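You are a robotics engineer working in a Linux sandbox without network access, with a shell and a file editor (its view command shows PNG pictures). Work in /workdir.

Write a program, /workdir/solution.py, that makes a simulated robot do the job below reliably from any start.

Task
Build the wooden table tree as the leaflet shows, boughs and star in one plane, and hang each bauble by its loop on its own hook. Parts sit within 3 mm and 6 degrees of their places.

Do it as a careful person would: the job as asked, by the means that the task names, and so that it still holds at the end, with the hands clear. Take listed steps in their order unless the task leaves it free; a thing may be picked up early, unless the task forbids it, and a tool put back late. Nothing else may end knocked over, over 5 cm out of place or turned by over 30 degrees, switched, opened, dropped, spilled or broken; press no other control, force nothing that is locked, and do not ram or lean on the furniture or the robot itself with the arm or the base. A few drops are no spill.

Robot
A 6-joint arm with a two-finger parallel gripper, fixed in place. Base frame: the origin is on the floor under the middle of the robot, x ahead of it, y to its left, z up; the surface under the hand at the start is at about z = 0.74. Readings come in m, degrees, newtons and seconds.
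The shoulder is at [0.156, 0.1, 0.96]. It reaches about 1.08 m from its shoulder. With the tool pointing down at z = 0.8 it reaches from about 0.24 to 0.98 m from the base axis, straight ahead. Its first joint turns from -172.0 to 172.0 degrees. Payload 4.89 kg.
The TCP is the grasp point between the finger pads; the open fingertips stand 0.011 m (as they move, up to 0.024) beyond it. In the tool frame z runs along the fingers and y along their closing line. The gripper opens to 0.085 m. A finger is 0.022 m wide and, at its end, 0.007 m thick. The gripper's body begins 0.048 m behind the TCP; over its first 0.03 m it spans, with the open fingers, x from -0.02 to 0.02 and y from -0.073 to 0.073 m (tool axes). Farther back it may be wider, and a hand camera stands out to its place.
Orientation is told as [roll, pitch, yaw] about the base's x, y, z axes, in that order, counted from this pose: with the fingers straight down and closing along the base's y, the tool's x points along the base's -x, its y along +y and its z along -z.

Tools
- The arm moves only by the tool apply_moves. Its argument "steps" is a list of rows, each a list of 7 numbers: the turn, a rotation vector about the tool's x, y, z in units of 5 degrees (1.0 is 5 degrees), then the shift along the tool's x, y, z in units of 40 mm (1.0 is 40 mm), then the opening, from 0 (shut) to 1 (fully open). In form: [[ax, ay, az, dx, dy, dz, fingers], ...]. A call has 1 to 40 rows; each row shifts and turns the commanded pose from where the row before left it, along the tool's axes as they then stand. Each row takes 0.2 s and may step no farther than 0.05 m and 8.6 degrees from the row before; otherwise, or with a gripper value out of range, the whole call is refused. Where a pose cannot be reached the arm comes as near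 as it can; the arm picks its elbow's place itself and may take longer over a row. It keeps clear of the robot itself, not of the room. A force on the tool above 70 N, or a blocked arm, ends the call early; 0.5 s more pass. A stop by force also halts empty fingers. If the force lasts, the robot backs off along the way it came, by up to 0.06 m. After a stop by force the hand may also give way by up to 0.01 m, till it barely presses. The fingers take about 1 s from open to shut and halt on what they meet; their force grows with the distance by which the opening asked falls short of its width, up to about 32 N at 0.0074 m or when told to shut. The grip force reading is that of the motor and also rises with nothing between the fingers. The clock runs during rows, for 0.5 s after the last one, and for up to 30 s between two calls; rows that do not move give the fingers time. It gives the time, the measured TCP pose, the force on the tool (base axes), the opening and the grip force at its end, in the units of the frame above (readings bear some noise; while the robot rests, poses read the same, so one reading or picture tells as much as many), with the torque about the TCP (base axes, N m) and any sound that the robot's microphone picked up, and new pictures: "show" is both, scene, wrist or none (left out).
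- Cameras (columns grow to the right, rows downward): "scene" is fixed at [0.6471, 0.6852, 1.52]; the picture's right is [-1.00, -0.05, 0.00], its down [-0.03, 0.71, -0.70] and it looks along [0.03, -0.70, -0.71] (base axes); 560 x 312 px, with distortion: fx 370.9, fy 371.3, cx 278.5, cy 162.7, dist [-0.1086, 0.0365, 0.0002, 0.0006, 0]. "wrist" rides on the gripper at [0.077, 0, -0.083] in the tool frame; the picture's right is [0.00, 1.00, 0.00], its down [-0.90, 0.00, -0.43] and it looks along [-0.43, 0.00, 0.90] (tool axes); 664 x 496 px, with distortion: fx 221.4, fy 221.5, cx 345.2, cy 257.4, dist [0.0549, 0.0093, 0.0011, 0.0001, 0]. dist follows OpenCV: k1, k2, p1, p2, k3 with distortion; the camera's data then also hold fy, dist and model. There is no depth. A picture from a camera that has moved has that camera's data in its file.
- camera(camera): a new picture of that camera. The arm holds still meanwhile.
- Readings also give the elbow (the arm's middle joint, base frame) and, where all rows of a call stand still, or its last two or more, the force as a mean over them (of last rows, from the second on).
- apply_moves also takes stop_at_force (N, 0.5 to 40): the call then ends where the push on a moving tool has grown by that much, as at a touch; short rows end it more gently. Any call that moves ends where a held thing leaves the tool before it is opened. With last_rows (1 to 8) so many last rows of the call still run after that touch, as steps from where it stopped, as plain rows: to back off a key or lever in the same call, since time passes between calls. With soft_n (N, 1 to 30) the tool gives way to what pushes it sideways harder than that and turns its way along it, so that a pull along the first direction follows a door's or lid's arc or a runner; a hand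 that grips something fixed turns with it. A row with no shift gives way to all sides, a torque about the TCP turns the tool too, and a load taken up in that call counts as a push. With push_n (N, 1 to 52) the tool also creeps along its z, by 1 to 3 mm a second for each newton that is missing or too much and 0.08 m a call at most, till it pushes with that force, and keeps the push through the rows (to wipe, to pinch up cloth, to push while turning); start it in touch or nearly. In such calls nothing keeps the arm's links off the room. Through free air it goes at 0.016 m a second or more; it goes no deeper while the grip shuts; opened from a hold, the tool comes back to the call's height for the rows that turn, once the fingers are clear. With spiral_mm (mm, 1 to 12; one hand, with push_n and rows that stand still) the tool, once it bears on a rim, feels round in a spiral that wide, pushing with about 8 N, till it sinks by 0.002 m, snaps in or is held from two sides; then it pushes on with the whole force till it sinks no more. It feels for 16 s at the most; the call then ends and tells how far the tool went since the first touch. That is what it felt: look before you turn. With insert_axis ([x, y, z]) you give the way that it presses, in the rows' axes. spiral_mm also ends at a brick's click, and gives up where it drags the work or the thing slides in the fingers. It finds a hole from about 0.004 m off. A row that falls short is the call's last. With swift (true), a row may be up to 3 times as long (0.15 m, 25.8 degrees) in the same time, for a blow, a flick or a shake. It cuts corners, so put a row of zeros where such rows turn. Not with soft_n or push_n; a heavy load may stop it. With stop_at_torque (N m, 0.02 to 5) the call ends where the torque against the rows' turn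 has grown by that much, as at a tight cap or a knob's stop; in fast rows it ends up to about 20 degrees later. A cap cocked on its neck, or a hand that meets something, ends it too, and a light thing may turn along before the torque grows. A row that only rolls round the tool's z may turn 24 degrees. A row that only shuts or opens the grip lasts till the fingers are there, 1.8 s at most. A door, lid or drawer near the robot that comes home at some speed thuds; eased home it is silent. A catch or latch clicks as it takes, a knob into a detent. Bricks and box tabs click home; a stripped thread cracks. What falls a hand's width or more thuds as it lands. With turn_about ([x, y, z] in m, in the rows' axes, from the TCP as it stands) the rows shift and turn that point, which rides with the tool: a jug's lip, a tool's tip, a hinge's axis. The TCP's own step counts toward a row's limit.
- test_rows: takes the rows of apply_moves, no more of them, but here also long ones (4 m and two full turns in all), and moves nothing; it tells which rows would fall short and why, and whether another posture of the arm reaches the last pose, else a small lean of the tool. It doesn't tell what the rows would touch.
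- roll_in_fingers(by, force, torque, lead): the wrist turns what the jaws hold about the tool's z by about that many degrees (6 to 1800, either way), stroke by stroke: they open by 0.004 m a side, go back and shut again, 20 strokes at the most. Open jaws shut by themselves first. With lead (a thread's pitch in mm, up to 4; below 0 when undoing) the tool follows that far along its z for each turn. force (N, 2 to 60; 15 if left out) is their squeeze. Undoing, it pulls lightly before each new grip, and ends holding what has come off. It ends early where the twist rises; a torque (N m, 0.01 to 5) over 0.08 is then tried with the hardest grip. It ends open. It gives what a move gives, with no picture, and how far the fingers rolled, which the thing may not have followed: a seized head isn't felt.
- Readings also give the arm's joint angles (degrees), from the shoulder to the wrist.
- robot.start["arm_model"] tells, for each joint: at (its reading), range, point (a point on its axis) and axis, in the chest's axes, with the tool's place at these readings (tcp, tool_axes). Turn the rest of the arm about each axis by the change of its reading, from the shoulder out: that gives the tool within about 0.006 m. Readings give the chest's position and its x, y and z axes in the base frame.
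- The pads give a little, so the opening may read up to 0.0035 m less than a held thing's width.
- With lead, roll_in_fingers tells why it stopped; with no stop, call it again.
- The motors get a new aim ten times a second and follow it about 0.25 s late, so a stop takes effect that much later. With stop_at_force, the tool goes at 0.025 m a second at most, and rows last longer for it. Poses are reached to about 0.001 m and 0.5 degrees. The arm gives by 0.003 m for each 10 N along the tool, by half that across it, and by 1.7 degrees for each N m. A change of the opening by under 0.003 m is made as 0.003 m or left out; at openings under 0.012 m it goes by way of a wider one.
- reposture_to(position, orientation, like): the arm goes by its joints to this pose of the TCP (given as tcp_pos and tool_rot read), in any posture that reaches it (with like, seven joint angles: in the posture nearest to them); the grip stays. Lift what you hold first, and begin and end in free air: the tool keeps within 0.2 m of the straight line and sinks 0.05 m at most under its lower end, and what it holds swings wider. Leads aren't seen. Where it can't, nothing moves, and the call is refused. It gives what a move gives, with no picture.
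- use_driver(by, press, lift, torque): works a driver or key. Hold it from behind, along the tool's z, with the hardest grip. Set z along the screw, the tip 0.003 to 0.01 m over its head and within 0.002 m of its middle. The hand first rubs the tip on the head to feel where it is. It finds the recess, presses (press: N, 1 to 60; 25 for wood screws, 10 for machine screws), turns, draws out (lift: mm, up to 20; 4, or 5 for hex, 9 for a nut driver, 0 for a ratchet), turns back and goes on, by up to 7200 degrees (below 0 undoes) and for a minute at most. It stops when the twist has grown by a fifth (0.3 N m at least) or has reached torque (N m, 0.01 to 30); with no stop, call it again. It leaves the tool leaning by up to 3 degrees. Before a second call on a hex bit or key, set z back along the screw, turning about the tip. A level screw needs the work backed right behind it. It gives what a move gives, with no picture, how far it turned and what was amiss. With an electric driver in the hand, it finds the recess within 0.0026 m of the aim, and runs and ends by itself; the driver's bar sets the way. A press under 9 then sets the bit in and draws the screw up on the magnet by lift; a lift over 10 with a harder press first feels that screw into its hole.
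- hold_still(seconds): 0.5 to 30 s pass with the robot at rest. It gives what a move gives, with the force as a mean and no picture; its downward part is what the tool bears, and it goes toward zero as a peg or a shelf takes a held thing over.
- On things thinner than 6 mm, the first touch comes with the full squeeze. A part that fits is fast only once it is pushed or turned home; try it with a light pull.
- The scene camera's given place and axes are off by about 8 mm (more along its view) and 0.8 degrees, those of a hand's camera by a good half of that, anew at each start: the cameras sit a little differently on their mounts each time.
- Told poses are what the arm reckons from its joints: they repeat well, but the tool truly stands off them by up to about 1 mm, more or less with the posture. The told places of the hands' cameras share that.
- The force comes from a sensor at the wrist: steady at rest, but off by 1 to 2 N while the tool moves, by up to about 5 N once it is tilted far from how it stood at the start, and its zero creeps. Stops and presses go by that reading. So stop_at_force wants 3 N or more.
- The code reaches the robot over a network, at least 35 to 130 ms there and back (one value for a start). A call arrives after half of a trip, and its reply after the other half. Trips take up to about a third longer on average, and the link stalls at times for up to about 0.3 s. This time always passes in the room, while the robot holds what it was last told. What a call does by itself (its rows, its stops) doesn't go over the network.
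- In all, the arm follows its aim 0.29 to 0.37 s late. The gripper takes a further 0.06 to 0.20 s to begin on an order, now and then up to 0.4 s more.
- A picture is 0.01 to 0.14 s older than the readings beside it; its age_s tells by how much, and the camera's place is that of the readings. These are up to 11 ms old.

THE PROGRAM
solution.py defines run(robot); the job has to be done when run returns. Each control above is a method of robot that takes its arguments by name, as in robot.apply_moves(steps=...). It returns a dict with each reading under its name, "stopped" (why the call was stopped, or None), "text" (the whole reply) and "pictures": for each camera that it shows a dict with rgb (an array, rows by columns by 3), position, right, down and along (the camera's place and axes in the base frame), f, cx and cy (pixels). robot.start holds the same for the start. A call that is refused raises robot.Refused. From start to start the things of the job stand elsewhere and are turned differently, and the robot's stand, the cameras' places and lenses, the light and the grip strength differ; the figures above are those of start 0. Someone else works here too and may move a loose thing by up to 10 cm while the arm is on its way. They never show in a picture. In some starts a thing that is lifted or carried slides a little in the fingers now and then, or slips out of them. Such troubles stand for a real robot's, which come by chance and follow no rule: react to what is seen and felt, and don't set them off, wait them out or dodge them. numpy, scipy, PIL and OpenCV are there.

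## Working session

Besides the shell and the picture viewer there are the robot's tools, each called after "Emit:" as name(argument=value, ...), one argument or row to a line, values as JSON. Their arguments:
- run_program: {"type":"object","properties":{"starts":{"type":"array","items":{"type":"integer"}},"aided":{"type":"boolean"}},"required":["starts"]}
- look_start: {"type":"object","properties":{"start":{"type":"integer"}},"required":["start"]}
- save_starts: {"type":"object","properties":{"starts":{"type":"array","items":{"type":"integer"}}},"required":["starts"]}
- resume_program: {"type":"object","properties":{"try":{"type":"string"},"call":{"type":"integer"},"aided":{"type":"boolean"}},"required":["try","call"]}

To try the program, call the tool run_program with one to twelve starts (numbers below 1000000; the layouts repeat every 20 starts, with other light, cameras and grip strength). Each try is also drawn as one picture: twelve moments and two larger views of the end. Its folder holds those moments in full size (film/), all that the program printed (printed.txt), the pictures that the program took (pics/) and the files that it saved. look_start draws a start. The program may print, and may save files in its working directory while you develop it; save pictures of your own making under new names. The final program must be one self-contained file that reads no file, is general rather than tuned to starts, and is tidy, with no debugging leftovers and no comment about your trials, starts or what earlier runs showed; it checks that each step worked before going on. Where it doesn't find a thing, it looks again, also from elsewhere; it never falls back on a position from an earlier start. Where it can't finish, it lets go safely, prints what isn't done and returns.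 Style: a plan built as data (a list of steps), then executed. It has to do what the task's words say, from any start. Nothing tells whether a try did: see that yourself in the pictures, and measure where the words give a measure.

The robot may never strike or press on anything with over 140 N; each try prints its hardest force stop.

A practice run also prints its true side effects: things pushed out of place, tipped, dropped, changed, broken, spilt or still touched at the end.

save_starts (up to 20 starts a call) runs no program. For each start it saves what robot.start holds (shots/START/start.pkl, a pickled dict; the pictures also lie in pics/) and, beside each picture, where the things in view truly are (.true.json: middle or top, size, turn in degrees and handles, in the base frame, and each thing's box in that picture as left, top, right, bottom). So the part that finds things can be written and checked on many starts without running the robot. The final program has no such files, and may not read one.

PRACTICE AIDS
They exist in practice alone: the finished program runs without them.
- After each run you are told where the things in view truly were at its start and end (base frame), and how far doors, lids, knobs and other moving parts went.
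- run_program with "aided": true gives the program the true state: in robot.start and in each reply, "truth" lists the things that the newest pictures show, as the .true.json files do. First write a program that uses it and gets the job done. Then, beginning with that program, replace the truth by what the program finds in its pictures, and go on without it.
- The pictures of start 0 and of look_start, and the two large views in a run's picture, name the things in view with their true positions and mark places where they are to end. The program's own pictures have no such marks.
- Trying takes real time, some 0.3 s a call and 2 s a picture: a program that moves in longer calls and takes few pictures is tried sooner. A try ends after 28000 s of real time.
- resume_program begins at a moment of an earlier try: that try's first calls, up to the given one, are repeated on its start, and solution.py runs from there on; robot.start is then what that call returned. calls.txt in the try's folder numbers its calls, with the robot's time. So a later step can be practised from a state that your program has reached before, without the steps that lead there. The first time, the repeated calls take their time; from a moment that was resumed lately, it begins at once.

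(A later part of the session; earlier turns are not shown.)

```bash
cd /workdir; cat src/c_vision.py src/d_calibration.py src/d_finding.py
```

```text
# ---------------------------------------------------------------- pictures, and fitting shapes to them

GAMMA = 2.2


class View:
    """A picture with its camera; mount is the correction to the camera's told pose."""

    def __init__(self, picture, mount=None, tool=None, gap=None):
        self.image = picture["rgb"].astype(np.float32)
        self.light = (self.image / 255) ** GAMMA
        self.size = np.array(self.image.shape[1::-1])
        u, _, vt = np.linalg.svd(np.array([picture[axis] for axis in ("right", "down", "along")], float).T)
        self.told = pose(picture["position"])
        self.told[:3, :3] = u @ vt
        self.camera = self.told if mount is None else self.told @ mount
        self.focal = np.array([picture["f"], picture.get("fy", picture["f"])], float)
        self.middle = np.array([picture["cx"], picture["cy"]], float)
        self.lens = np.array(picture.get("dist", np.zeros(5)), float)
        self.tool = tool
        self.blockers = [] if tool is None else [(hand_shape(round(gap, 3)), tool)]

    @property
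    def eye(self):
        return self.camera[:3, 3]

    def behind(self, *blockers):
        """This view with more (shape, pose) pairs in the way."""
        view = copy.copy(self)
        view.blockers = self.blockers + list(blockers)
        return view

    def from_tool(self):
        """This view in the tool frame."""
        view, back = copy.copy(self), inverse(self.tool)
        view.camera, view.blockers = back @ self.camera, [(shape, back @ T) for shape, T in self.blockers]
        return view

    def project(self, points):
        q = (np.asarray(points, float) - self.eye) @ self.camera[:3, :3]
        x, y = np.moveaxis(np.clip(q[..., :2] / np.maximum(q[..., 2:], 1e-6), -2, 2), -1, 0)
        k1, k2, p1, p2, k3 = self.lens
        r = x * x + y * y
        gain = 1 + r * (k1 + r * (k2 + r * k3))
        bent = [x * gain + 2 * p1 * x * y + p2 * (r + 2 * x * x), y * gain + p1 * (r + 2 * y * y) + 2 * p2 * x * y]
        return np.stack(bent, -1) * self.focal + self.middle

    def rays(self, pixels):
        matrix = np.array([[self.focal[0], 0, self.middle[0]], [0, self.focal[1], self.middle[1]], [0, 0, 1]])
        flat = cv2.undistortPointsIter(np.asarray(pixels, float).reshape(-1, 1, 2), matrix, self.lens,
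                                       None, None, (3, 30, 1e-7)).reshape(-1, 2)
        return unit(np.c_[flat, np.ones(len(flat))] @ self.camera[:3, :3].T)

    def at_height(self, pixels, z):
        rays = self.rays(pixels)
        return self.eye + rays * ((z - self.eye[2]) / np.minimum(rays[:, 2], -1e-3))[:, None]

    def frames(self, points, border=4):
        pixels = self.project(points)
        ahead = (np.asarray(points) - self.eye) @ self.camera[:3, 2] > 0.01
        return ahead & np.all((pixels >= border) & (pixels <= self.size - 1 - border), -1)

    def sees(self, points, border=4):
        seen = self.frames(points, border)
        for shape, T in self.blockers:
            back = inverse(T)
            seen[seen] = ~shape.hides(carry(back, points[seen]), carry(back, self.eye))
        return seen

    def colours(self, pixels, image=None, how=cv2.INTER_CUBIC):
        """The colours at an array of pixels, rows by columns by 2."""
        grid = np.clip(pixels, -10, 5000).astype(np.float32)
        return cv2.remap(self.image if image is None else image, grid[..., 0], grid[..., 1], how,
                         borderMode=cv2.BORDER_REPLICATE)


def marks_in_sight(view, shape, T):
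    """The shape's marks that the view shows clear of each other: indices, pixels, normals and weights."""
    points = carry(T, shape.points)
    index = np.flatnonzero(view.sees(points) & ~shape.hides(shape.points, carry(inverse(T), view.eye)))
    pixels = view.project(points[index])
    along = view.project(points[index] + shape.tangents[index] @ T[:3, :3].T * MM) - pixels
    normals = unit(along[:, ::-1] * (1, -1))
    keep = norm(along) > 0.15
    if len(index) > 1:
        i, j = cKDTree(pixels).query_pairs(5.0, output_type="ndarray").T
        gap = np.abs(np.sum((pixels[i] - pixels[j]) * normals[i], 1))
        crowded = ((shape.lines[index[i]] != shape.lines[index[j]]) & (gap > 0.6) & (gap < 2.6)
                   & (np.abs(np.sum(normals[i] * normals[j], 1)) > 0.9))
        keep[i[crowded]] = keep[j[crowded]] = False
    return index[keep], pixels[keep], normals[keep], np.minimum(norm(along)[keep], 1.0)


def contrast(view, image, pixels, normals, widths, offsets):
    """At these offsets across each mark: the size of the colour step, or how a wire of that half width stands out."""
    spots = pixels[:, None] + offsets[..., None] * normals[:, None]
    along = normals[:, None, ::-1] * (1, -1)

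    def band(across):
        centre = spots + across[:, None, None] * normals[:, None]
        return sum(view.colours(centre + k * along, image) for k in (-1, 0, 1)) / 3

    wire = widths > 0
    half = np.where(wire, widths + 1.3, 0.6)
    left, right = band(-half), band(half)
    size = norm(right - left)
    if wire.any():
        core = (band(widths * 0.5) + band(-widths * 0.5)) / 2
        size[wire] = np.sqrt(np.maximum(np.sum((core - left) * (core - right), 2), 0))[wire]
    return size


def find_edges(view, pixels, normals, widths, reach):
    """The offset and strength of the likeliest edge near each mark.

    It is placed in linear light, because there the lens's blur does not shift it to the dark side.
    """
    offsets = np.arange(-reach - 0.5, reach + 0.51, 0.5)
    size = contrast(view, view.image, pixels, normals, widths, offsets[None])
    middle = size[:, 1:-1]
    peaks = (middle >= size[:, :-2]) & (middle >= size[:, 2:])
    merit = peaks * np.sqrt(middle) * np.exp(-0.5 * (offsets[1:-1] / reach) ** 2)
    rows, best = np.arange(len(pixels)), merit.argmax(1) + 1
    near = offsets[best, None] + np.arange(-3, 4) * 0.5
    linear = contrast(view, view.light, pixels, normals, widths, near)
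    top = linear[:, 1:-1].argmax(1) + 1
    a, b, c = (linear[rows, top + k] for k in (-1, 0, 1))
    fine = np.clip(0.5 * (a - c) / np.minimum(a - 2 * b + c, -1e-9), -1, 1)
    return near[rows, top] + 0.5 * fine, np.where(merit.max(1) > 0, size[rows, best], 0)


class Fit:
    """A fitted pose, the share of marks that the pictures bear out, and the doubt left in mm and degrees."""

    def __init__(self, T, support=0.0, doubt=None):
        self.pose, self.support = T, support
        self.doubt = np.full(6, np.inf) if doubt is None else doubt


def matches(view, shape, T, reach):
    """Marks of the shape, where the view shows them, the normals there, weights, and whether each is distinct."""
    shape = shape.seen_from(carry(inverse(T), view.eye))
    index, pixels, normals, weights = marks_in_sight(view, shape, T)
    if len(index) == 0:
        return None
    widths = shape.radii[index] * view.focal[0] / norm(carry(T, shape.points[index]) - view.eye)
    offsets, strength = find_edges(view, pixels, normals, widths, reach)
    trust = weights * strength ** 2 / (strength ** 2 + 12.0 ** 2) * np.where(widths > 0, 0.3, 1.0)
    return (shape.points[index], pixels + offsets[:, None] * normals, normals, trust,
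            weights * shape.says(index), strength > 5)


def fit(shape, T, views, slack, reaches=(6, 4, 3, 2, 2), pivot=(0, 0, 0)):
    """Moves a pose till the shape's marks lie on the pictures' edges.

    slack tells how far it may be off: mm along and degrees about the shape's axes through the pivot.
    """
    slack = np.array(slack, float)
    free = np.flatnonzero(slack)
    there, back = T @ pose(pivot), pose(-np.array(pivot, float))

    def moved(x):
        step = np.zeros(6)
        step[free] = x
        return there @ pose(step[:3] * MM, step[3:]) @ back

    def misses(x):
        now = moved(x)
        return np.concatenate([np.sum((view.project(carry(now, m[0])) - m[1]) * m[2], 1) for view, m in found])

    x = np.zeros(len(free))
    for reach in reaches:
        found = [(view, m) for view in views if (m := matches(view, shape, moved(x), reach))]
        if sum(len(m[0]) for _, m in found) < 8:
            return Fit(T)
        trust, weights, distinct = (np.concatenate([m[k] for _, m in found]) for k in (3, 4, 5))
        miss = misses(x)
        slopes = np.stack([(misses(x + 0.01 * e) - miss) / 0.01 for e in np.eye(len(free))], 1)
        step = np.zeros(len(free))
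        for scale in np.geomspace(reach * 0.6, reach * 0.25, 6):
            weight = trust / (1 + ((miss + slopes @ step) / scale) ** 2) ** 2
            stiffness = slopes.T @ (slopes * weight[:, None]) + np.diag(slack[free] ** -2.0)
            step = -np.linalg.solve(stiffness, slopes.T @ (weight * miss) + x / slack[free] ** 2)
        x = x + step
    doubt = np.zeros(6)
    doubt[free] = np.sqrt(np.diag(np.linalg.inv(stiffness)))
    return Fit(moved(x), np.average(distinct & (np.abs(misses(x)) < 0.8), weights=weights), doubt)


def best_fit(shape, starts, *arguments, **options):
    return max((fit(shape, T, *arguments, **options) for T in starts), key=lambda found: found.support)


def edge_tensor(view):
    """For each pixel the squared colour slopes, from which the slope in any direction follows."""
    down, right = np.gradient(cv2.GaussianBlur(view.image, (0, 0), 0.7), axis=(0, 1))
    return cv2.GaussianBlur(np.dstack([(right * right).sum(2), (right * down).sum(2), (down * down).sum(2)]), (0, 0), 0.8)


def scan(shape, T, views, spans, pivot=(0, 0, 0), count=8):
    """From a grid of poses round T, those where the marks lie best on edges; spans lists its steps as in slack."""
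    grid = np.stack(np.meshgrid(*spans, indexing="ij"), -1)
    steps, poses = grid.reshape(-1, 6), np.tile(np.eye(4), (grid[..., 0].size, 1, 1))
    poses[:, :3, :3], poses[:, :3, 3] = Rotation.from_rotvec(steps[:, 3:], degrees=True).as_matrix(), steps[:, :3] * MM
    poses = T @ pose(pivot) @ poses @ pose(-np.array(pivot, float))
    scores = np.zeros(len(poses))
    for view in views:
        outline = shape.seen_from(carry(inverse(T), view.eye))
        index, _, normals, weights = (column[::2] for column in marks_in_sight(view, outline, T))
        if len(index):
            points = (poses[:, :3, :3] @ outline.points[index].T + poses[:, :3, 3:]).swapaxes(1, 2)
            tensor = view.colours(view.project(points), edge_tensor(view), cv2.INTER_LINEAR)
            x, y = normals.T
            slope = np.sqrt(np.abs(np.sum(tensor * np.c_[x * x, 2 * x * y, y * y], 2)))
            scores += slope / (slope + 5) @ (weights * outline.says(index))
    peaks = np.flatnonzero(scores >= maximum_filter(scores.reshape(grid.shape[:-1]), 3).ravel())
    return poses[peaks[np.argsort(-scores[peaks])[:count]]]


# ---------------------------------------------------------------- how the hand camera sits on its mount

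def features(view):
    grey = cv2.cvtColor(view.image.astype(np.uint8), cv2.COLOR_RGB2GRAY)
    spots, marks = cv2.SIFT_create(contrastThreshold=0.02, enable_precise_upscale=True).detectAndCompute(grey, None)
    if len(spots) < 2:
        return np.zeros((0, 3)), marks
    rays = view.rays([spot.pt for spot in spots])
    keep = (np.array([spot.size for spot in spots]) < 9) & view.sees(view.eye + 0.5 * rays)
    return rays[keep] @ view.camera[:3, :3], marks[keep]


def calibrate(views):
    """The mount under which rays to the same spot from different views meet, its doubt, and those spots."""
    found, pairs, rays = [features(view) for view in views], [], []
    for (i, (rays_i, marks_i)), (j, (rays_j, marks_j)) in itertools.combinations(enumerate(found), 2):
        if min(len(rays_i), len(rays_j)) > 1 and norm(views[i].eye - views[j].eye) > 0.03:
            for best, second in cv2.BFMatcher().knnMatch(marks_i, marks_j, k=2):
                if best.distance < 0.7 * second.distance:
                    pairs.append((i, j))
                    rays.append((rays_i[best.queryIdx], rays_j[best.trainIdx]))
    if len(pairs) < 50:
        raise Trouble("the pictures have too little in common to check the camera")
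    pairs, rays, told = np.array(pairs), np.array(rays), np.array([view.told for view in views])

    def sights(x):
        cameras = (told @ pose(x[:3] * MM, x[3:]))[pairs]
        return cameras[:, :, :3, 3], np.einsum("nkij,nkj->nki", cameras[:, :, :3, :3], rays)

    def misses(x):
        eyes, ways = sights(x)
        normals = np.cross(unit(eyes[:, 1] - eyes[:, 0])[:, None], ways)
        miss = np.sum(normals[:, 0] * ways[:, 1], 1) / norm(normals.reshape(-1, 6))
        return np.r_[miss * views[0].focal[0], x / (40, 40, 40, 4, 4, 4)]

    x = np.zeros(6)
    for scale in (2.0, 0.6, 0.3):
        solved = least_squares(misses, x, loss="cauchy", f_scale=scale)
        x = solved.x
    eyes, ways = sights(x)
    across = np.cross(ways[:, 0], ways[:, 1])
    depth = np.sum(np.cross(eyes[:, 1] - eyes[:, 0], ways[:, 1]) * across, 1) / norm(across) ** 2
    sound = (np.abs(solved.fun[:-6]) < 0.6) & (depth > 0) & (norm(across) > 0.1)
    doubt = 0.3 * np.sqrt(np.diag(np.linalg.inv(solved.jac.T @ solved.jac)))
    return pose(x[:3] * MM, x[3:]), doubt, (eyes[:, 0] + depth[:, None] * ways[:, 0])[sound]


# ---------------------------------------------------------------- finding things on the table

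CELL = 3 * MM


def likeness(view, colour):
    """How much each pixel has of a colour, from 0 to 1."""
    red, green, blue = np.moveaxis(cv2.GaussianBlur(view.image, (0, 0), 0.8), 2, 0)
    total = red + green + blue + 30
    if colour in ("dark", "brown"):
        measure = (0.9 - total / cv2.medianBlur((total / 4).astype(np.uint8), 61).clip(1) / 4) / 0.4
        measure *= (colour == "dark") | ((red > 1.2 * green) & (red < 2.4 * green))
    elif colour == "silver":
        measure = (blue / total - cv2.medianBlur((blue / total * 400).astype(np.uint8), 61) / 400) / 0.05
        measure *= (blue < red + 10) & (green < red + 10)
    else:
        measure = {"green": (green - red + 0.02 * total) / 0.08, "red": (red - 1.8 * green) / 0.15,
                   "blue": (blue - red + 0.04 * total) / 0.12,
                   "gold": np.minimum(green - 1.8 * blue, 3 * green - 1.5 * red) / 0.1}[colour] / total
    return np.clip(measure, 0, 1).astype(np.float32)


def clear_of_hand(view):
    pixels = np.stack(np.meshgrid(*(np.arange(2, side, 4) for side in view.size)), 2)
    clear = view.sees(view.eye + 0.2 * view.rays(pixels), border=0).reshape(pixels.shape[:2])
    return cv2.resize(clear.astype(np.float32), tuple(view.size))


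def stencil(length, width, yaw):
    """Weighs what lies in a rectangle against what lies round it."""
    steps = np.arange(-round(length / 2 / CELL) - 6, round(length / 2 / CELL) + 7) * CELL
    along, across = np.moveaxis(np.abs(carry(upright((0, 0, 0), -yaw), np.dstack(np.meshgrid(steps, steps, [0])))), 2, 0)[:2]
    inside = (along <= length / 2) & (across <= width / 2)
    beyond = np.maximum(along - length / 2, across - width / 2)
    around = (beyond > 4 * MM) & (beyond < 15 * MM)
    kernel = inside / inside.sum() - around / around.sum()
    if length > 3 * width:
        ends = around & (across <= width / 2)
        kernel -= 0.5 * ends / ends.sum()
    return kernel.astype(np.float32)


def spots(views, colour, heights, length, width, around, reach):
    """Where the views agree on a patch of this colour and size at these heights: (score, x, y, yaw), best first."""
    steps = np.arange(-reach, reach, CELL)
    x, y = np.meshgrid(around[0] + steps, around[1] + steps)
    total, count = np.zeros(x.shape, np.float32), np.zeros(x.shape, np.float32)
    for view in views:
        picture = np.dstack([likeness(view, colour), clear_of_hand(view)])
        for height in heights:
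            points = np.dstack([x, y, np.full(x.shape, height)])
            like, clear = np.moveaxis(view.colours(view.project(points), picture, cv2.INTER_LINEAR), 2, 0)
            weight = clear * view.frames(points) / len(heights)
            total += like * weight
            count += weight
    plan = total / (count + 0.2)
    yaws = np.arange(0, 180, 6) if length > 1.5 * width else [0]
    scores = np.array([cv2.filter2D(plan, -1, stencil(length, width, yaw)) for yaw in yaws])
    best = scores.max(0)
    peaks = np.argwhere((best >= cv2.dilate(best, np.ones((11, 11), np.uint8))) & (best > 0.08))
    return sorted(((best[i, j], x[i, j], y[i, j], yaws[scores[:, i, j].argmax()]) for i, j in peaks), reverse=True)


@dataclasses.dataclass(frozen=True)
class Kind:
    """A sort of part. It shows its colour at some heights over its origin, in a patch of some length and width."""
    shape: Shape
    colour: str
    heights: tuple
    patch: tuple
    turns: tuple = (0,)  # the yaws to try beside the patch's own
    period: int = 180  # the turn after which it looks the same
    width: float = 0.0  # between the fingers
    merit: float = 1.35  # what colour and edges must add up to


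def find(kind, views, around, reach, level, tries=5):
    """The likeliest thing of a kind that stands at this level near a place, or None."""
    best, best_merit = None, kind.merit
    patches = spots(views, kind.colour, level + np.array(kind.heights), *kind.patch, around, reach)
    for score, x, y, yaw in patches[:tries]:
        for turn in kind.turns:
            found = fit(kind.shape, upright((x, y, level), yaw + turn), views, (8, 8, 0, 0, 0, 15))
            if found.support + score > best_merit:
                best, best_merit = found.pose, found.support + score
    return best


def find_leaflet(points, foot):
    """The middle of the leaflet's front edge, from spots in space of which most are print on it."""
    points = points[(np.abs(points[:, 2] - TABLE - 0.14) < 0.13) & (norm(points[:, :2] - foot[:2]) < 0.6)]
    setback = (points[:, 2] - TABLE) * math.tan(math.radians(LEAFLET_LEAN))
    most, best = 30, None
    for yaw in range(360):
        ahead = points @ heading(yaw + 90) - setback
        near = np.abs(ahead[:, None] - ahead[::max(1, len(ahead) // 40)]) < 0.004
        if near.size and near.sum(0).max() > most:
            on = near[:, near.sum(0).argmax()]
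            ends = np.percentile(points[on] @ heading(yaw), (1, 99))
            most, best = on.sum(), upright(ends.mean() * heading(yaw) + ahead[on].mean() * heading(yaw + 90) + TABLE * Z, yaw)
    return best


def find_board(views, around, reach):
    """The board under which the coloured things stand as they are packed; the star is at its +y end."""
    seen = {colour: np.array(spots(views, colour, [TABLE + height], size, size, around, reach)[:10]).reshape(-1, 4)
            for colour, height, size in (("red", 0.036, 0.022), ("blue", 0.036, 0.022), ("gold", 0.07, 0.02))}
    slots = [(seen[colour], np.array([x, y, 0.0])) for colour, x, y in PACKING if colour in seen and len(seen[colour])]
    best, best_merit = None, 1.5
    for (seen_a, a), (seen_b, b) in itertools.combinations(slots, 2):
        for p, q in itertools.product(seen_a[:, 1:3], seen_b[:, 1:3]):
            if abs(norm(q - p) - norm(b - a)) < 0.008:
                yaw = math.degrees(math.atan2(*(q - p)[::-1]) - math.atan2(*(b - a)[1::-1]))
                board = upright((*p, TABLE), yaw) @ pose(-a)
                merit = sum(np.max(them[:, 0] * np.exp(-(norm(them[:, 1:3] - carry(board, slot)[:2]) / 0.01) ** 2))
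                            for them, slot in slots)
                if merit > best_merit:
                    best, best_merit = board, merit
    return None if best is None else fit(BOARD, best, views, (4, 4, 0, 0, 0, 3)).pose
```

```bash
cd /workdir; cat src/e_room.py src/f_arm.py src/g_plan.py
```

```text
# ---------------------------------------------------------------- where the arm can go

SHOULDER = np.array([0.06, 0.0, 0.96])  # on the first joint's axis
UPPER_ARM, FOREARM, SIDE_STEP, WRIST_LINK, HAND_LENGTH = 0.425, 0.392, 0.134, 0.1, 0.242
JOINT_LOW = np.array([-106.5, -90, 11, -63, 22, -171])  # the first keeps the forearm off the stand's mast
JOINT_HIGH = np.array([168, 110, 155, 269, 158, 171])
JOINT_SPARE = np.array([0.5, 2, 3, 3, 3, 8])  # what a plan leaves for corrections
LINK_SIZES = np.array([(62, 62, 260), (52, 60, 52), (52, 52, 70)]) * MM
CLUTTER = 0.11  # how high the things stand that the job has no use for
ROOMY = 0.03  # gaps wider than this are not worked out


def posture(poses):
    """For each tool pose: the joint angles, and the poses of the forearm and the two wrist housings."""
    x, y, z, place = np.moveaxis(poses[:, :3], 2, 0)
    wrist = place - HAND_LENGTH * z - SHOULDER
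    swing = np.arctan2(wrist[:, 1], wrist[:, 0]) - np.arcsin(np.minimum(SIDE_STEP / norm(wrist[:, :2]), 1))
    out = np.c_[np.cos(swing), np.sin(swing), 0 * swing]
    side = np.cross(Z, out)
    link = unit(np.cross(z, side))
    end = wrist - WRIST_LINK * link - SIDE_STEP * side
    bend = np.arccos(np.clip((norm(end) ** 2 - UPPER_ARM ** 2 - FOREARM ** 2) / (2 * UPPER_ARM * FOREARM), -1, 1))
    lift = (np.arctan2(np.sum(end * out, 1), end[:, 2])
            - np.arctan2(FOREARM * np.sin(bend), UPPER_ARM + FOREARM * np.cos(bend)))
    elbow = UPPER_ARM * (np.sin(lift)[:, None] * out + np.cos(lift)[:, None] * Z)
    joints = np.c_[swing, lift, bend, lift + bend - np.arctan2(-link[:, 2], np.sum(link * out, 1)),
                   np.arccos(np.sum(z * side, 1)), np.arctan2(np.sum(y * link, 1), -np.sum(x * link, 1))]
    links = np.tile(np.eye(4), (len(poses), 3, 1, 1))
    for i, (middle, along) in enumerate((((elbow + end) / 2, unit(end - elbow)),
                                         (end + 0.09 * side, link), (end + SIDE_STEP * side, link))):
        links[:, i, :3] = np.stack([np.cross(side, along), side, along, SHOULDER + middle], 2)
    return np.degrees(joints), links


def separation(A, a, B, b):
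    """A lower bound for the gaps between pairs of boxes with these poses and half sizes."""
    u, v = A[:, :3, :3], B[:, :3, :3]
    rows_u, rows_v = u.swapaxes(1, 2), v.swapaxes(1, 2)
    crossed = np.cross(rows_u[:, :, None], rows_v[:, None]).reshape(-1, 9, 3)
    axes = np.concatenate([rows_u, rows_v, unit(crossed)], 1)
    between_middles = np.abs(axes @ (A - B)[:, :3, 3:])
    return (between_middles - np.abs(axes @ u) @ a[..., None] - np.abs(axes @ v) @ b[..., None]).max((1, 2))


class Room:
    """Tells how near the arm, the hand and its load come to a list of (shape, pose) pairs."""

    def __init__(self, things, spare=0.0):
        self.low, self.high = JOINT_LOW + spare * JOINT_SPARE, JOINT_HIGH - spare * JOINT_SPARE
        self.boxes = np.array([T @ box for shape, T in things for box, _ in shape.bulk])
        self.sizes = np.array([size for shape, _ in things for _, size in shape.bulk])

    def gaps(self, poses, gap, load=None):
        """The narrowest gap at each tool pose; below zero where the arm cannot take it."""
        poses = np.array(poses)
        joints, links = posture(poses)
        bulk = hand_shape(round(gap, 3)).bulk + ([(load[1] @ box, size) for box, size in load[0].bulk] if load else [])
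        boxes = np.concatenate([links, poses[:, None] @ np.array([box for box, _ in bulk])], 1)
        sizes = np.r_[LINK_SIZES, [size for _, size in bulk]]
        offsets = np.einsum("pmoi,oij->pmoj", boxes[:, :, None, :3, 3] - self.boxes[:, :3, 3], self.boxes[:, :3, :3])
        rough = norm(np.maximum(np.abs(offsets) - self.sizes, 0)) - norm(sizes)[:, None]
        p, m, o = np.nonzero(rough < ROOMY)
        gaps = np.minimum(np.minimum(joints - self.low, self.high - joints).min(1) * 0.01, ROOMY)
        np.minimum.at(gaps, p, separation(boxes[p, m], sizes[m], self.boxes[o], self.sizes[o]))
        return gaps


def line(A, B, stride=0.02, turn=6.0):
    """Poses from A straight to B, turning the way round that the wrist allows."""
    joints, _ = posture(np.array([A, B]))
    swivel = np.diff(joints[:, 0] - joints[:, 5])[0]
    distance, angle = apart(A, B)
    swivel *= angle > 45 or abs(swivel) > 180
    rest = turn_of(upright((0, 0, 0), -swivel) @ B @ inverse(A))
    count = max(1, math.ceil(max(distance / stride, (abs(swivel) + norm(rest)) / turn)))
    shares = np.arange(1, count + 1)[:, None] / count
    poses = np.tile(A, (count, 1, 1))
    turns = Rotation.from_rotvec(shares * swivel * Z, degrees=True) * Rotation.from_rotvec(shares * rest, degrees=True)
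    poses[:, :3, :3] = turns.as_matrix() @ A[:3, :3]
    poses[:, :3, 3] += shares * (B - A)[:3, 3]
    return poses


def path(*stops, stride=0.02):
    return np.concatenate([stops[:1]] + [line(A, B, stride) for A, B in zip(stops, stops[1:])])


def waypoints(end):
    """Poses by way of which to get to or from a pose, each with whether it is close to being straight above it."""
    outward = (end[:3, 3] - SHOULDER) * (1, 1, 0)
    bases = [end, end @ pose((0, 0, -0.06))] + [shifted(end, 0.05 * heading(yaw_of(end) + turn)) for turn in (0, 90, 180, 270)]
    bases += [shifted(end, -0.5 * max(norm(outward) - 0.5, 0.1) * unit(outward))]
    bases += [upright(SHOULDER, turn) @ pose(-SHOULDER) @ shifted(end, 0.55 * unit(outward) - outward) for turn in (0, -25, 25)]
    return [(shifted(base, (z - base[2, 3]) * Z), norm((base - end)[:2, 3]) < 0.07) for base in bases
            for z in [base[2, 3]] + [z for z in (0.91, 0.96, 1.03, 1.1, 1.17) if z > base[2, 3] + 0.02]]


def route(things, start, goal, gap, load):
    """The stops of a short and roomy way between two tool poses, or None.

    Low down it only rises from the start and sinks to the goal, since not all on the table is known.
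    """
    room, lofty = Room(things), Room(things + [(TABLETOP, pose((0, 0, TABLE + CLUTTER)))])
    nodes, columns = [start, goal], [0, 1]
    for column, end in enumerate((start, goal)):
        for node, above in waypoints(end)[1:]:
            nodes.append(node)
            columns.append(column if above else None)
    gaps, places = room.gaps(nodes, gap, load), np.array(nodes)[:, :3, 3]
    usable = np.flatnonzero(np.where(np.equal(columns, None), lofty.gaps(nodes, gap, load), gaps) > min(*gaps[:2], 4 * MM) - MM)

    def tightness(i, j):
        """The detour that it is worth to avoid this leg."""
        poses = line(nodes[i], nodes[j])
        wanted = np.min([gaps[k] - MM + 0.1 * np.maximum(norm(poses[:, :3, 3] - places[k]) - 0.06, 0) for k in (0, 1)], 0)
        distance, angle = apart(nodes[i], nodes[j])
        low = columns[i] == columns[j] is not None or (distance < 0.12 and angle < 20 and j == 1)
        found = (room if low else lofty).gaps(poses, gap, load)
        if np.any(found < np.minimum(wanted, 4 * MM)):
            return math.inf
        return 30 * max(np.max(np.minimum(wanted, 0.025) - found), 0)

    queue, reached = [(0.0, 0.0, True, [0])], set()
    while queue and gaps[1] > 0:
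        estimate, length, checked, way = heapq.heappop(queue)
        if way[-1] in reached:
            continue
        if not checked:
            extra = tightness(*way[-2:])
            if extra < math.inf:
                heapq.heappush(queue, (estimate + extra, length + extra, True, way))
        elif way[-1] == 1:
            return [nodes[i] for i in way[1:]]
        else:
            reached.add(way[-1])
            for i in usable:
                further = length + 0.03 + norm(places[i] - places[way[-1]])
                heapq.heappush(queue, (further + 1.3 * norm(places[i] - places[1]), further, False, way + [i]))
    return None


# ---------------------------------------------------------------- moving

FULLY_OPEN = 0.085
TOUCH = 3.5  # newtons


class Arm:
    """The robot's calls, in terms of poses."""

    def __init__(self, robot):
        self.robot, self.mount, self.opening = robot, np.eye(4), FULLY_OPEN
        self.read(robot.start)

    def read(self, reply):
        self.reply, self.gap = reply, reply["finger_gap"]
        self.stopped = reply["stopped"] or next((key for key in reply if key.startswith("out of reach")), None)
        self.pose = pose(reply["tcp_pos"])
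        turn = Rotation.from_euler("xyz", reply["tool_rot"], degrees=True)
        self.pose[:3, :3] = turn.as_matrix() @ np.diag([-1.0, 1.0, -1.0])

    @property
    def opening_now(self):
        """The gap that the fingers have or are about to have."""
        return self.opening or self.gap

    def move(self, *stops, stride=0.04, rest=0, show=None, **options):
        """Goes straight from stop to stop, then rests for some rows; tells whether nothing stopped it."""
        poses = [self.pose]
        for stop in stops:
            poses += [poses[-1]] * (len(poses) > 1) + list(line(poses[-1], stop, stride, turn=8.0))
        poses += [poses[-1]] * rest
        steps = [inverse(A) @ B for A, B in zip(poses, poses[1:])]
        rows = [[*(turn_of(step) / 5).tolist(), *(step[:3, 3] / 0.04).tolist(), self.opening / FULLY_OPEN]
                for step in steps]
        for first in range(0, len(rows), 40):
            if show and first + 40 >= len(rows):
                options["show"] = show
            self.read(self.robot.apply_moves(steps=rows[first:first + 40], **options))
            if self.stopped:
                return False
        return True

    def go(self, *stops, **options):
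        """A move through free air."""
        if not self.move(*stops, **options):
            raise Trouble(self.stopped)

    def feel(self, *stops, stride, force=TOUCH, **options):
        """A move that ends at a touch; tells whether it got all the way."""
        if not self.move(*stops, stride=stride, stop_at_force=force, **options) and "force" not in self.stopped:
            raise Trouble(self.stopped)
        return not self.stopped

    def view(self):
        return View(self.reply["pictures"]["wrist"], self.mount, self.pose, self.gap)

    def look(self, *stops, stride=0.04):
        self.go(*stops, stride=stride, rest=2, show="wrist")
        return self.view()

    def fingers(self, opening):
        self.opening = opening
        self.move(rest=2)


# ---------------------------------------------------------------- the plan

BOUGH_HALVES = {"long bough": 112, "medium bough": 80, "short bough": 48}
BAUBLE_BOUGHS = {"red": "long bough", "silver": "medium bough", "blue": "short bough"}
PADS = 12 * MM * Z  # the middle of the finger pads in the tool frame
HANGING = HOOK[1][1] * MM + 1.9 * MM - LOOP_RADIUS - LOOP_HEIGHT  # a hung ball's height over its bough's underside

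KINDS = {
    "foot": Kind(FOOT, "dark", (FOOT_HEIGHT,), (0.018, 0.018), (0, 45), 90, merit=1.5),
    "trunk": Kind(TRUNK, "brown", (0.035, 0.055, 0.085, 0.115, 0.145), (0.014, 0.014), (0, 30, 60), 90, 0.016, 1.05),
    "star": Kind(STAR, "gold", (0.04, 0.05), (0.04, 0.014), (0, -25, 25), 180, 0.014, 1.25),
    **{name: Kind(bough_shape(half, hole), "green", (0.017,), (2 * half * MM, BOUGH_WIDTH), width=BOUGH_WIDTH)
       for (name, half), hole in zip(BOUGH_HALVES.items(), (16.8, 12.8, 8.8))},
    **{f"{colour} bauble {number}": Kind(BAUBLE, colour, (0.0,), (0.022, 0.022), (0, 60, 120), 180, 0.028, 1.0)
       for colour in BAUBLE_BOUGHS for number in (1, 2)},
}


@dataclasses.dataclass(frozen=True)
class Step:
    """Bring a part to a place in the frame of what takes it."""
    action: str
    part: str
    onto: str
    place: tuple
    top: float = 0.0  # the height in that frame above which it is free
    mouth: float = 0.0  # the height from which on it is a close fit


PLAN = [
    Step("seat", "trunk", "foot", (0, 0, FOOT_FLOOR), FOOT_HEIGHT, FOOT_HEIGHT),
    Step("seat", "long bough", "trunk", (0, 0, 82 * MM), TRUNK_HEIGHT, 146 * MM),
    Step("seat", "medium bough", "trunk", (0, 0, 146 * MM), TRUNK_HEIGHT, 210 * MM),
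    Step("seat", "short bough", "trunk", (0, 0, 210 * MM), TRUNK_HEIGHT, TRUNK_HEIGHT),
    Step("seat", "star", "trunk", (0, 0, 210 * MM + BOUGH_HEIGHT), TRUNK_HEIGHT, TRUNK_HEIGHT),
] + [
    Step("hang", f"{colour} bauble {number}", bough, (side * (BOUGH_HALVES[bough] + HOOK[1][0]) * MM, 0, HANGING))
    for colour, bough in BAUBLE_BOUGHS.items() for number, side in ((1, 1), (2, -1))
]


def grips(kind):
    """The ways to hold a part, as (cost, tool pose in the part's frame); the fingers close along its y."""
    tip = finger_reach(kind.width)
    if kind.shape is TRUNK:
        return [((lean - 48) / 15, tool_pose((0, 0, 0.115), 0, lean)) for lean in (48, 56, 64)]
    if kind.shape is STAR:
        return [(abs(lean - 25) / 20, tool_pose((0, 0, 0.056), 0, lean)) for lean in (0, 12, 25, 37, 48)]
    ways = []
    for lean in range(10, 56, 5):
        sine, cosine = math.sin(math.radians(lean)), math.cos(math.radians(lean))
        if kind.shape is BAUBLE:
            inset = (BALL_RADIUS - BALL_SUNK - 1.5 * MM) / (sine + cosine)
            ways.append((abs(lean - 28) / 15, tool_pose((0, 0, 0), 0, lean) @ pose((inset - 11 * MM, 0, inset - tip))))
        else:
            for back, roll in itertools.product(np.arange(0, 0.3 * kind.patch[0], 0.008), (0, -10, 10, -18, 18)):
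                tips = pose((-back, 0, (2.5 + 11 * sine + 0.5 * abs(roll)) * MM), roll * X)
                ways.append((abs(lean - 28) / 25 + (back / 0.04) ** 2 + abs(roll) / 5,
                             tips @ tool_pose((0, 0, 0), 0, lean) @ pose(-tip * Z)))
    return ways


def squared(kind, held):
    """A part's pose in the tool frame once the fingers have pressed it straight between them."""
    if kind.shape is not BAUBLE:
        twist = np.degrees(np.cross(held[:3, 1], np.sign(held[1, 1]) * Y))
        held = pose(PADS, twist) @ pose(-PADS) @ held
    return shifted(held, carry(inverse(held), PADS)[1] * held[:3, 1])


def attitudes(step):
    """The ways a part may come to its place, as (cost, pose in the frame of what takes it)."""
    if step.action == "seat":
        return [(0.0, upright(step.place, yaw)) for yaw in range(0, 360, KINDS[step.part].period)]
    facing = upright(step.place, 180 * (step.place[0] > 0)) @ pose(LOOP_HEIGHT * Z)
    return [((yaw / 16) ** 2 + (pitch / 14) ** 2 + (roll / 18) ** 2,
             facing @ pose(turn=yaw * Z) @ pose(turn=roll * X) @ pose(turn=pitch * Y) @ pose(-LOOP_HEIGHT * Z))
            for yaw in range(-36, 37, 12) for pitch in range(-20, 21, 10) for roll in range(-32, 33, 8)]


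def lead_in(step, attitude):
    """The part's poses from in front of its place into it, in the frame of what takes it."""
    if step.action == "seat":
        return [shifted(attitude, (step.top + 0.03 - step.place[2]) * Z), attitude]
    out = np.sign(step.place[0]) * X
    run, rise = (np.array(HOOK[2]) - HOOK[1]) * MM
    at_tip = shifted(attitude, run * out + (rise + LOOP_RADIUS - 1.9 * MM) * Z)
    threaded = shifted(attitude, -2 * MM * out + (LOOP_RADIUS - 1.4 * MM) * Z)
    return [shifted(at_tip, 0.02 * out + 2 * MM * Z), at_tip, threaded, shifted(attitude, -2 * MM * out + 1.5 * MM * Z)]


def hover(grasp, kind):
    """Where the open hand waits before it closes in on a part."""
    return grasp @ pose((0, 0, -0.06)) if kind.shape is TRUNK else shifted(grasp, 0.05 * Z)


def backed_off(tool):
    return tool @ pose((0, 0, -0.06))


def opening_for(kind):
    return kind.width + (0.014 if kind.shape is BAUBLE else 0.02)


def best_way(step, things, stances, holds):
    """The cheapest (cost, stance, grip, attitude) that is clear from the pick-up to the retreat, or None.

    things maps names to (shape, pose); stances are the poses that the part may be taken to stand in, or None if held.
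    """
    kind, frame = KINDS[step.part], things[step.onto][1]
    others = {name: thing for name, thing in things.items() if name != step.part}
    room = Room(list(others.values()), 0.4 if stances is None else 1.0)
    beside = Room([thing for name, thing in others.items() if name not in (step.onto, "foot", "holder", "short bough")
                   or name == "short bough" and step.part not in ("star", "blue bauble 1", "blue bauble 2")])
    opening = opening_for(kind)

    @functools.cache
    def can_take(i, j):
        grasp, load = stances[i] @ holds[j][1], (kind.shape, inverse(holds[j][1]))
        return (room.gaps(path(hover(grasp, kind), grasp), opening).min() > MM / 2
                and beside.gaps(path(shifted(grasp, 0.01 * Z), shifted(grasp, 0.05 * Z)), kind.width, load).min() > MM)

    @functools.cache
    def can_bring(j, k):
        grip = holds[j][1] if stances is None else inverse(squared(kind, inverse(holds[j][1])))
        way = path(*[frame @ T @ grip for T in lead_in(step, arrivals[k][1])])
        return (room.gaps(path(way[-1], backed_off(way[-1])), opening).min() > MM
                and room.gaps(way, kind.width).min() > MM
                and beside.gaps(way, kind.width, (kind.shape, inverse(grip))).min() > MM)

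    arrivals = attitudes(step)
    for cost, j, k in sorted((hold[0] + arrival[0], j, k) for j, hold in enumerate(holds) for k, arrival in enumerate(arrivals)):
        takes = [None] if stances is None else [stance for i, stance in enumerate(stances) if can_take(i, j)]
        if takes and can_bring(j, k):
            return cost, takes, holds[j][1], arrivals[k][1]
    return None
```

```bash
cd /workdir; cat src/h_job.py
```

```text
# ---------------------------------------------------------------- what is where

SEEN = 0.62  # the share of a thing's edges that the pictures must bear out
LOOKOUT = 1.15  # a height well above everything on the table
FOOT_VIEWS = ((-0.03, -0.14, 1.10, -50, 10), (-0.08, 0, 1.12, 25, 25), (0.03, 0.18, 1.12, -30, 15))
LEAFLET_VIEWS = ((-0.03, 0.13, 1.08, 0, 0), (-0.03, -0.13, 1.08, 0, 0), (-0.03, -0.12, 1.07, 65, 20), (-0.07, 0, 1.07, 0, 30),
                 (-0.03, 0.12, 1.07, -65, 20), (0, 0, 1.09, 100, -10), (0, 0, 1.09, -90, -10))  # ahead, left, z, yaw, lean


def bearing(place):
    return math.degrees(math.atan2(place[1] - SHOULDER[1], place[0] - SHOULDER[0]))


class Bench:
    """Keeps track of the things on the table and in the hand, and moves the hand among them."""

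    def __init__(self, robot):
        self.arm = Arm(robot)
        self.things = {"table": (TABLETOP, pose((0, 0, TABLE)))}
        self.carriers = {}  # what each thing rests on
        self.load = None  # the shape in the hand, with its pose in the tool frame

    def where(self, name):
        return self.things[name][1]

    def put(self, name, T):
        """Notes a new pose for a thing, and takes along what rests on it."""
        change = T @ inverse(self.where(name))
        self.things[name] = (self.things[name][0], T)
        for other in self.things:
            if self.carriers.get(other) == name:
                self.put(other, change @ self.where(other))

    def others(self, *names):
        return [thing for name, thing in self.things.items() if name not in names]

    def is_clear(self, *stops, margin=2 * MM):
        return Room(self.others()).gaps(path(*stops), self.arm.opening_now, self.load).min() > margin

    def way_to(self, goal, margin=0.0):
        if self.is_clear(goal, margin=margin):
            return route(self.others(), self.arm.pose, goal, self.arm.opening_now, self.load)

    def glances(self, middle, *asides):
        """Goes to a pose and takes pictures from beside it, as far as there is room."""
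        stops, views = self.way_to(middle), []
        if stops is None:
            raise Trouble("there is no clear way")
        for aside in asides:
            spots = [middle @ pose(aside * share * Y) for share in (1, 0.7, -1, 0.4)]
            views.append(self.arm.look(*stops, next((spot for spot in spots if self.is_clear(middle, spot)), middle)))
            stops = []
        return views

    def views_from(self, frame, table):
        views = []
        for ahead, left, z, yaw, lean in table:
            stops = self.way_to(frame @ tool_pose((ahead, left, z - frame[2, 3]), yaw, lean), 0.015)
            if stops:
                views.append(self.arm.look(*stops))
        return views

    def views_round(self, place, swings, distance=0.28):
        """Pictures of a place from as many of these sides as the arm can get to."""
        views = []
        for swing in swings:
            goals = (tool_pose(place, bearing(place) + swing, lean) @ pose((-0.05, 0, -distance - extra))
                     for extra in (0, 0.06) for lean in (25, 10, 40))
            stops = next(filter(None, (self.way_to(goal, 0.02) for goal in goals)), None)
            if stops:
                views.append(self.arm.look(*stops))
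        return views

    def screened(self, views, name):
        """The views with all but the named thing in the way."""
        return [view.behind(*self.others(name), *([(self.load[0], view.tool @ self.load[1])] if self.load else []))
                for view in views]

    def measure(self, name, views, slack, pivot=(0, 0, 0), turns=(0,)):
        """Fits a thing to the views near where it is thought to be; tells whether it is there."""
        shape, T = self.things[name]
        views = self.screened(views, name)
        found = best_fit(shape, [T @ pose(turn=turn * Z) for turn in turns], views, slack, pivot=pivot)
        seen = found.support > SEEN - 0.08 * (shape is BAUBLE)
        if seen:
            self.put(name, found.pose)
        return seen

    def survey(self):
        """Finds the foot, checks the camera's mount on the leaflet's print, and finds the other things."""
        arm = self.arm
        scene = View(arm.reply["pictures"]["scene"])
        views = [View(arm.reply["pictures"]["wrist"], None, arm.pose, arm.gap)]
        arm.opening = 0.05
        arm.move(shifted(arm.pose, (LOOKOUT - arm.pose[2, 3]) * Z))
        for swing in (0, 25, -25, 50, -50, 80, -80):
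            yaw = bearing(scene.at_height([scene.middle], TABLE)[0]) + swing
            views.append(arm.look(tool_pose((*(SHOULDER + 0.47 * heading(yaw))[:2], LOOKOUT), yaw, 10)))
            foot = find(KINDS["foot"], views[-1:], SHOULDER + 0.55 * heading(yaw), 0.45, TABLE)
            if foot is not None:
                break
        else:
            raise Trouble("the foot is nowhere to be seen")
        centre = foot[:3, 3]
        overview = [views[-1]] + self.views_from(upright(centre, bearing(centre)), FOOT_VIEWS)
        views += overview[1:]
        for swings in ((), (-60, 0, 60), (-100, 100, 30)):
            views += self.views_round(centre, swings, 0.36)
            leaflet = find_leaflet(calibrate(views)[2], centre)
            if leaflet is not None:
                break
        else:
            raise Trouble("the leaflet is nowhere to be seen")
        self.things["leaflet"] = (LEAFLET, leaflet)
        views += self.views_from(leaflet @ pose(turn=90 * Z), LEAFLET_VIEWS)
        arm.mount, _, points = calibrate(views)
        for view in views:
            view.camera = view.told @ arm.mount
        self.things["leaflet"] = (LEAFLET, find_leaflet(points, centre))
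        for name in ("foot", "trunk", *BOUGH_HALVES, "board"):
            if not self.recognise(name, overview, centre, 0.55):
                self.search(name, centre, 0.55)

    def recognise(self, name, views, around, reach):
        """Looks through the views for a thing, and notes it with all that comes with it."""
        if name == "board":
            T = find_board(views, around, reach)
        else:
            T = find(KINDS[name], views, around, reach, TABLE + HOLDER_FLOOR * (name == "trunk"), 8)
        if T is None:
            return False
        self.things[name] = (BOARD if name == "board" else KINDS[name].shape, T)
        if name == "trunk":
            self.things["holder"] = (HOLDER, shifted(T, -HOLDER_FLOOR * Z))
        if name == "board":
            for colour, x, y in PACKING:
                part = "star" if colour == "gold" else f"{colour} bauble {1 + (x > 0)}"
                height = BOARD_HEIGHT + (BALL_RADIUS - BALL_SUNK) * (part != "star")
                self.things[part] = (KINDS[part].shape, T @ pose((x, y, height)))
                self.carriers[part] = "board"
        return True

    def search(self, name, around, reach):
        for swings in ((-45, 0, 45), (-90, 20, 90)):
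            if self.recognise(name, self.views_round(around, swings), around, reach):
                return
        raise Trouble(f"the {name} is nowhere to be seen")


# ---------------------------------------------------------------- the job

STANDING = {FOOT: (4, 4, 0.5, 0, 0, 3), TRUNK: (4, 4, 0, 0.7, 0.7, 5), STAR: (5, 5, 0.4, 0.5, 0.5, 6), BAUBLE: (4, 4, 0.7, 4, 4, 15)}
SLIDES = (np.arange(-4, 4.1, 4 / 3), [0], np.arange(-20, 4.1), [0], np.arange(-18, 18.1, 1.2), [0])
PECKS = [0.9 * MM * math.sqrt(i) * heading(137.5 * i) for i in range(12)]
WIGGLE = ((1, 0, 3), (0, 1, -3), (-1, 0, 3), (0, -1, -3), (0, 0, 0))  # mm along x and y, degrees about z
PUSH = 5.0  # newtons


class Job(Bench):
    """Carries out the plan's steps."""

    def __init__(self, robot):
        super().__init__(robot)
        self.done = set()

    def stances(self, name, things):
        return [things[name][1] @ pose(turn=yaw * Z) for yaw in range(0, 360, KINDS[name].period)]

    def choose_plane(self):
        """Of the two planes that the square trunk allows, takes the one in which the rest is easier."""
        def cost(turn):
            things, total = dict(self.things), 0.0
            things["trunk"] = (TRUNK, self.where("trunk") @ pose(turn=turn * Z))
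            for step in PLAN[1:]:
                way = best_way(step, things, self.stances(step.part, things), grips(KINDS[step.part]))
                total += 100 if way is None else way[0] ** 2
                things[step.part] = (KINDS[step.part].shape, things[step.onto][1] @ pose(step.place))
            return total
        self.put("trunk", self.where("trunk") @ pose(turn=min((0, 90), key=cost) * Z))

    def take(self, step):
        name, kind, arm = step.part, KINDS[step.part], self.arm
        slack = STANDING.get(kind.shape, (5, 5, 0.3, 0, 0, 5))
        arm.opening = opening_for(kind)
        for _ in range(5):
            way = best_way(step, self.things, self.stances(name, self.things), grips(kind))
            if way is None:
                raise Trouble(f"the {name} cannot be reached")
            _, stances, grip, _ = way
            stance = min(stances, key=lambda T: abs(wrap(yaw_of(T) - bearing(T[:3, 3]))))
            self.put(name, stance)
            views = self.glances(hover(stance @ grip, kind), 0.045, 0.0)
            if not self.measure(name, views, slack, turns=(0, 20, -20, 40, -40) if kind.shape is TRUNK else (0,)):
                self.search("board" if self.carriers.get(name) == "board" else name, stance[:3, 3], 0.15)
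                continue
            distance, angle = apart(stance, self.where(name))
            if distance > 0.01 or angle > 12:
                continue
            grasp = upright(self.where(name)[:3, 3], yaw_of(self.where(name))) @ grip
            if arm.feel(hover(grasp, kind), grasp, stride=0.005, rest=2, show="wrist"):
                view = arm.view()
                if fit(kind.shape, self.where(name), self.screened([view], name), slack, (2, 2)).support > SEEN - 0.1:
                    self.measure(name, views + [view], slack)
                    self.load = (kind.shape, squared(kind, inverse(arm.pose) @ self.where(name)))
                    arm.fingers(0.0)
                    if abs(arm.gap - kind.width + 1.5 * MM) < 3 * MM:
                        del self.things[name]
                        arm.go(shifted(arm.pose, 0.05 * Z), stride=0.01)
                        return
                    self.load = None
                    arm.fingers(opening_for(kind))
            arm.move(hover(grasp, kind), stride=0.01)
        raise Trouble(f"the {name} would not be picked up")

    def check_load(self, name, *views):
        """Measures how the part sits in the fingers, where it may have slid."""
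        shape, held = self.load
        views = [view.behind(*self.others()).from_tool() for view in views]
        if shape is BAUBLE:
            starts = [held @ pose(up * MM * Z, roll * X) for up in (0, 2.5, -2.5, -5, -7.5) for roll in (0, -8, 8)]
            found = best_fit(shape, starts, views, (0.3, 1.5, 2, 6, 1, 8), (4, 3, 2, 2))
        else:
            pads = carry(inverse(held), PADS)
            found = fit(shape, held, views, (2, 2, 0.7, 2, 0.7, 2) if shape is TRUNK else (0.5, 2, 0.4, 2, 0.5, 2))
            if found.support < 0.9:
                slid = best_fit(shape, scan(shape, held, views, SLIDES, pads, 16), views, (1.5, 2, 3, 2, 3, 2), (4, 3, 2, 2), pads)
                found = slid if slid.support > found.support + 0.08 else found
        if found.support < SEEN - 0.1:
            raise Trouble(f"the {name} does not sit in the fingers as it should")
        self.load = (shape, found.pose)

    def line_up(self, step):
        """Brings the load in front of its place and measures both; gives the load's poses from there on."""
        for _ in range(4):
            way = best_way(step, self.things, None, [(0.0, inverse(self.load[1]))])
            if way is None:
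                raise Trouble(f"the {step.part} cannot be brought to its place")
            before, stages = self.where(step.onto), lead_in(step, way[3])
            middle = before @ stages[0] @ inverse(self.load[1])
            if step.action == "hang":
                middle = next(T for T in (shifted(middle, up * Z) for up in (0.06, 0.03, 0)) if self.is_clear(middle, T, margin=0))
            views = self.glances(middle, 0.045, -0.045)
            self.check_load(step.part, *views)
            if step.onto == "foot":
                there = self.measure("foot", views, (4, 4, 0, 0, 0, 3))
                self.put("foot", fit(FOOT_HOLE, self.where("foot"), self.screened(views, "foot"), (1, 1, 0, 0, 0, 3), (3, 2, 2)).pose)
            elif step.onto == "trunk":
                there = self.measure("trunk", views, (3, 3, 0.3, 1, 1, 1), (0, 0, 0.03))
            else:
                there = self.measure(step.onto, views, (3, 3, 0.7, 1.5, 2, 2))
            if not there:
                self.search("foot", self.where("foot")[:3, 3], 0.15)
            elif apart(before, self.where(step.onto))[0] < 0.012:
                return [self.where(step.onto) @ stage for stage in stages]
        raise Trouble(f"the {step.onto} would not stay in its place")

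    def off(self, T):
        """Where the load is, seen from a pose."""
        return (inverse(T) @ self.arm.pose @ self.load[1])[:3, 3]

    def aim(self, T):
        """Brings the load to a pose; the arm moves in small jumps, so it may take a second go."""
        for _ in range(2):
            self.arm.go(T @ inverse(self.load[1]), stride=0.01, rest=1)
            if np.abs(self.off(T)[:2]).max() < 0.5 * MM:
                break

    def sink(self, T, height, stride, force=TOUCH):
        """Lowers the load along a pose's z till it touches or has this height there; gives the height reached."""
        self.arm.feel(shifted(self.arm.pose, (height - self.off(T)[2]) * T[:3, 2]), stride=stride, force=force)
        return self.off(T)[2]

    def wiggle(self):
        """Presses lightly and works the load about, which frees it where it has jammed."""
        now, grip = self.arm.pose @ self.load[1], inverse(self.load[1])
        self.arm.go(*[now @ pose((x * MM, y * MM, -2 * MM), turn * Z) @ grip for x, y, turn in WIGGLE])

    def enter(self, home, mouth):
        """Feels for the close fit that begins at this height over the load's home; tells whether it is in."""
        if self.sink(home, mouth - 8 * MM, 0.0012, PUSH) > mouth - 5 * MM:
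            self.wiggle()
            self.sink(home, mouth - 8 * MM, 0.0012, PUSH)
        return self.off(home)[2] < mouth - 5 * MM

    def thread(self, step):
        """Brings the load over its place and works it in; gives its home."""
        above, home = self.line_up(step)
        mouth = step.mouth - step.place[2]
        self.arm.go(above @ inverse(self.load[1]), stride=0.02)
        for i, peck in enumerate(PECKS):
            if i == 0 and self.sink(home, mouth + 8 * MM, 0.005) > mouth + 11 * MM:
                break
            if i % 4 == 0:
                self.check_load(step.part, self.arm.look(shifted(self.arm.pose, (mouth + 8 * MM - self.off(home)[2]) * Z)))
            self.aim(home @ pose(peck + (mouth + 3 * MM) * Z))
            if self.enter(home, mouth):
                return home
        self.sink(home, self.off(home)[2] + apart(above, self.arm.pose @ self.load[1])[0], 0.005, 3 * PUSH)
        raise Trouble(f"the {step.part} does not go in")

    def seat(self, step):
        home = self.thread(step)
        for _ in range(6):
            if self.off(home)[2] < 6 * MM or self.sink(home, 4 * MM, 0.004, PUSH) < 6 * MM:
                self.sink(home, -4 * MM, 0.0012, 1.5 * PUSH)
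            if self.off(home)[2] < 2 * MM:
                self.check_load(step.part, self.arm.look(self.arm.pose))
                if self.off(home)[2] < 1.8 * MM:
                    return
            self.wiggle()
        raise Trouble(f"the {step.part} sticks before it is home")

    def hang(self, step):
        stages = self.line_up(step)
        tool = [stage @ inverse(self.load[1]) for stage in stages]
        self.arm.go(*(self.way_to(tool[0]) or tool[:1]), stride=0.02)
        if self.arm.feel(*tool[:3], stride=0.004, rest=2, show="wrist"):
            self.check_load(step.part, self.arm.view())
            if norm(carry(self.arm.pose @ self.load[1], LOOP_HEIGHT * Z) - carry(stages[2], LOOP_HEIGHT * Z)) < 4 * MM:
                self.arm.feel(stages[3] @ inverse(self.load[1]), stride=0.002)
                return
        self.arm.move(*[T for T in tool[1::-1] if apart(T, tool[2])[0] > apart(self.arm.pose, tool[2])[0]], stride=0.004)
        raise Trouble(f"the {step.part}'s loop has missed its hook")

    def let_go(self, step):
        arm, (shape, held) = self.arm, self.load
        self.things[step.part], self.carriers[step.part] = (shape, arm.pose @ held), step.onto
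        self.load = None
        arm.fingers(opening_for(KINDS[step.part]))
        view = arm.look(backed_off(arm.pose), stride=0.012)
        home = self.where(step.onto) @ pose(step.place)
        if step.action == "hang":
            self.put(step.part, home)
        seen = self.measure(step.part, [view], (3, 3, 2, 8, 8, 15) if shape is BAUBLE else (1, 1, 1, 1, 1, 2))
        miss = (inverse(home) @ self.where(step.part))[:3, 3]
        if not seen or norm(miss) > (0.008 if shape is BAUBLE else 0.003):
            raise Trouble(f"the {step.part} is not in its place")

    def recover(self, step):
        """Sorts out where the part is after something has gone wrong."""
        arm = self.arm
        arm.move(rest=2)
        if self.load and arm.gap < KINDS[step.part].width / 2:
            place, self.load = (arm.pose @ self.load[1])[:3, 3], None
            arm.fingers(0.05)
            self.search(step.part, np.r_[place[:2], TABLE], 0.3)

    def carry_out(self, step):
        if step is PLAN[1]:
            self.choose_plane()
        for _ in range(4):
            try:
                if not self.load:
                    self.take(step)
                getattr(self, step.action)(step)
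                self.let_go(step)
                self.done.add(step)
                return
            except Trouble as trouble:
                print(f"Trying again: {trouble}")
                self.recover(step)
        raise Trouble(f"the {step.part} could not be put in its place")


def run(robot):
    job = Job(robot)
    try:
        job.survey()
        for step in PLAN:
            job.carry_out(step)
    except (Trouble, robot.Refused) as trouble:
        print(f"Stopped: {trouble}")
    left = [step.part for step in PLAN if step not in job.done]
    print("Not done: " + ", ".join(left) if left else "The tree is built and its baubles hang.")
```

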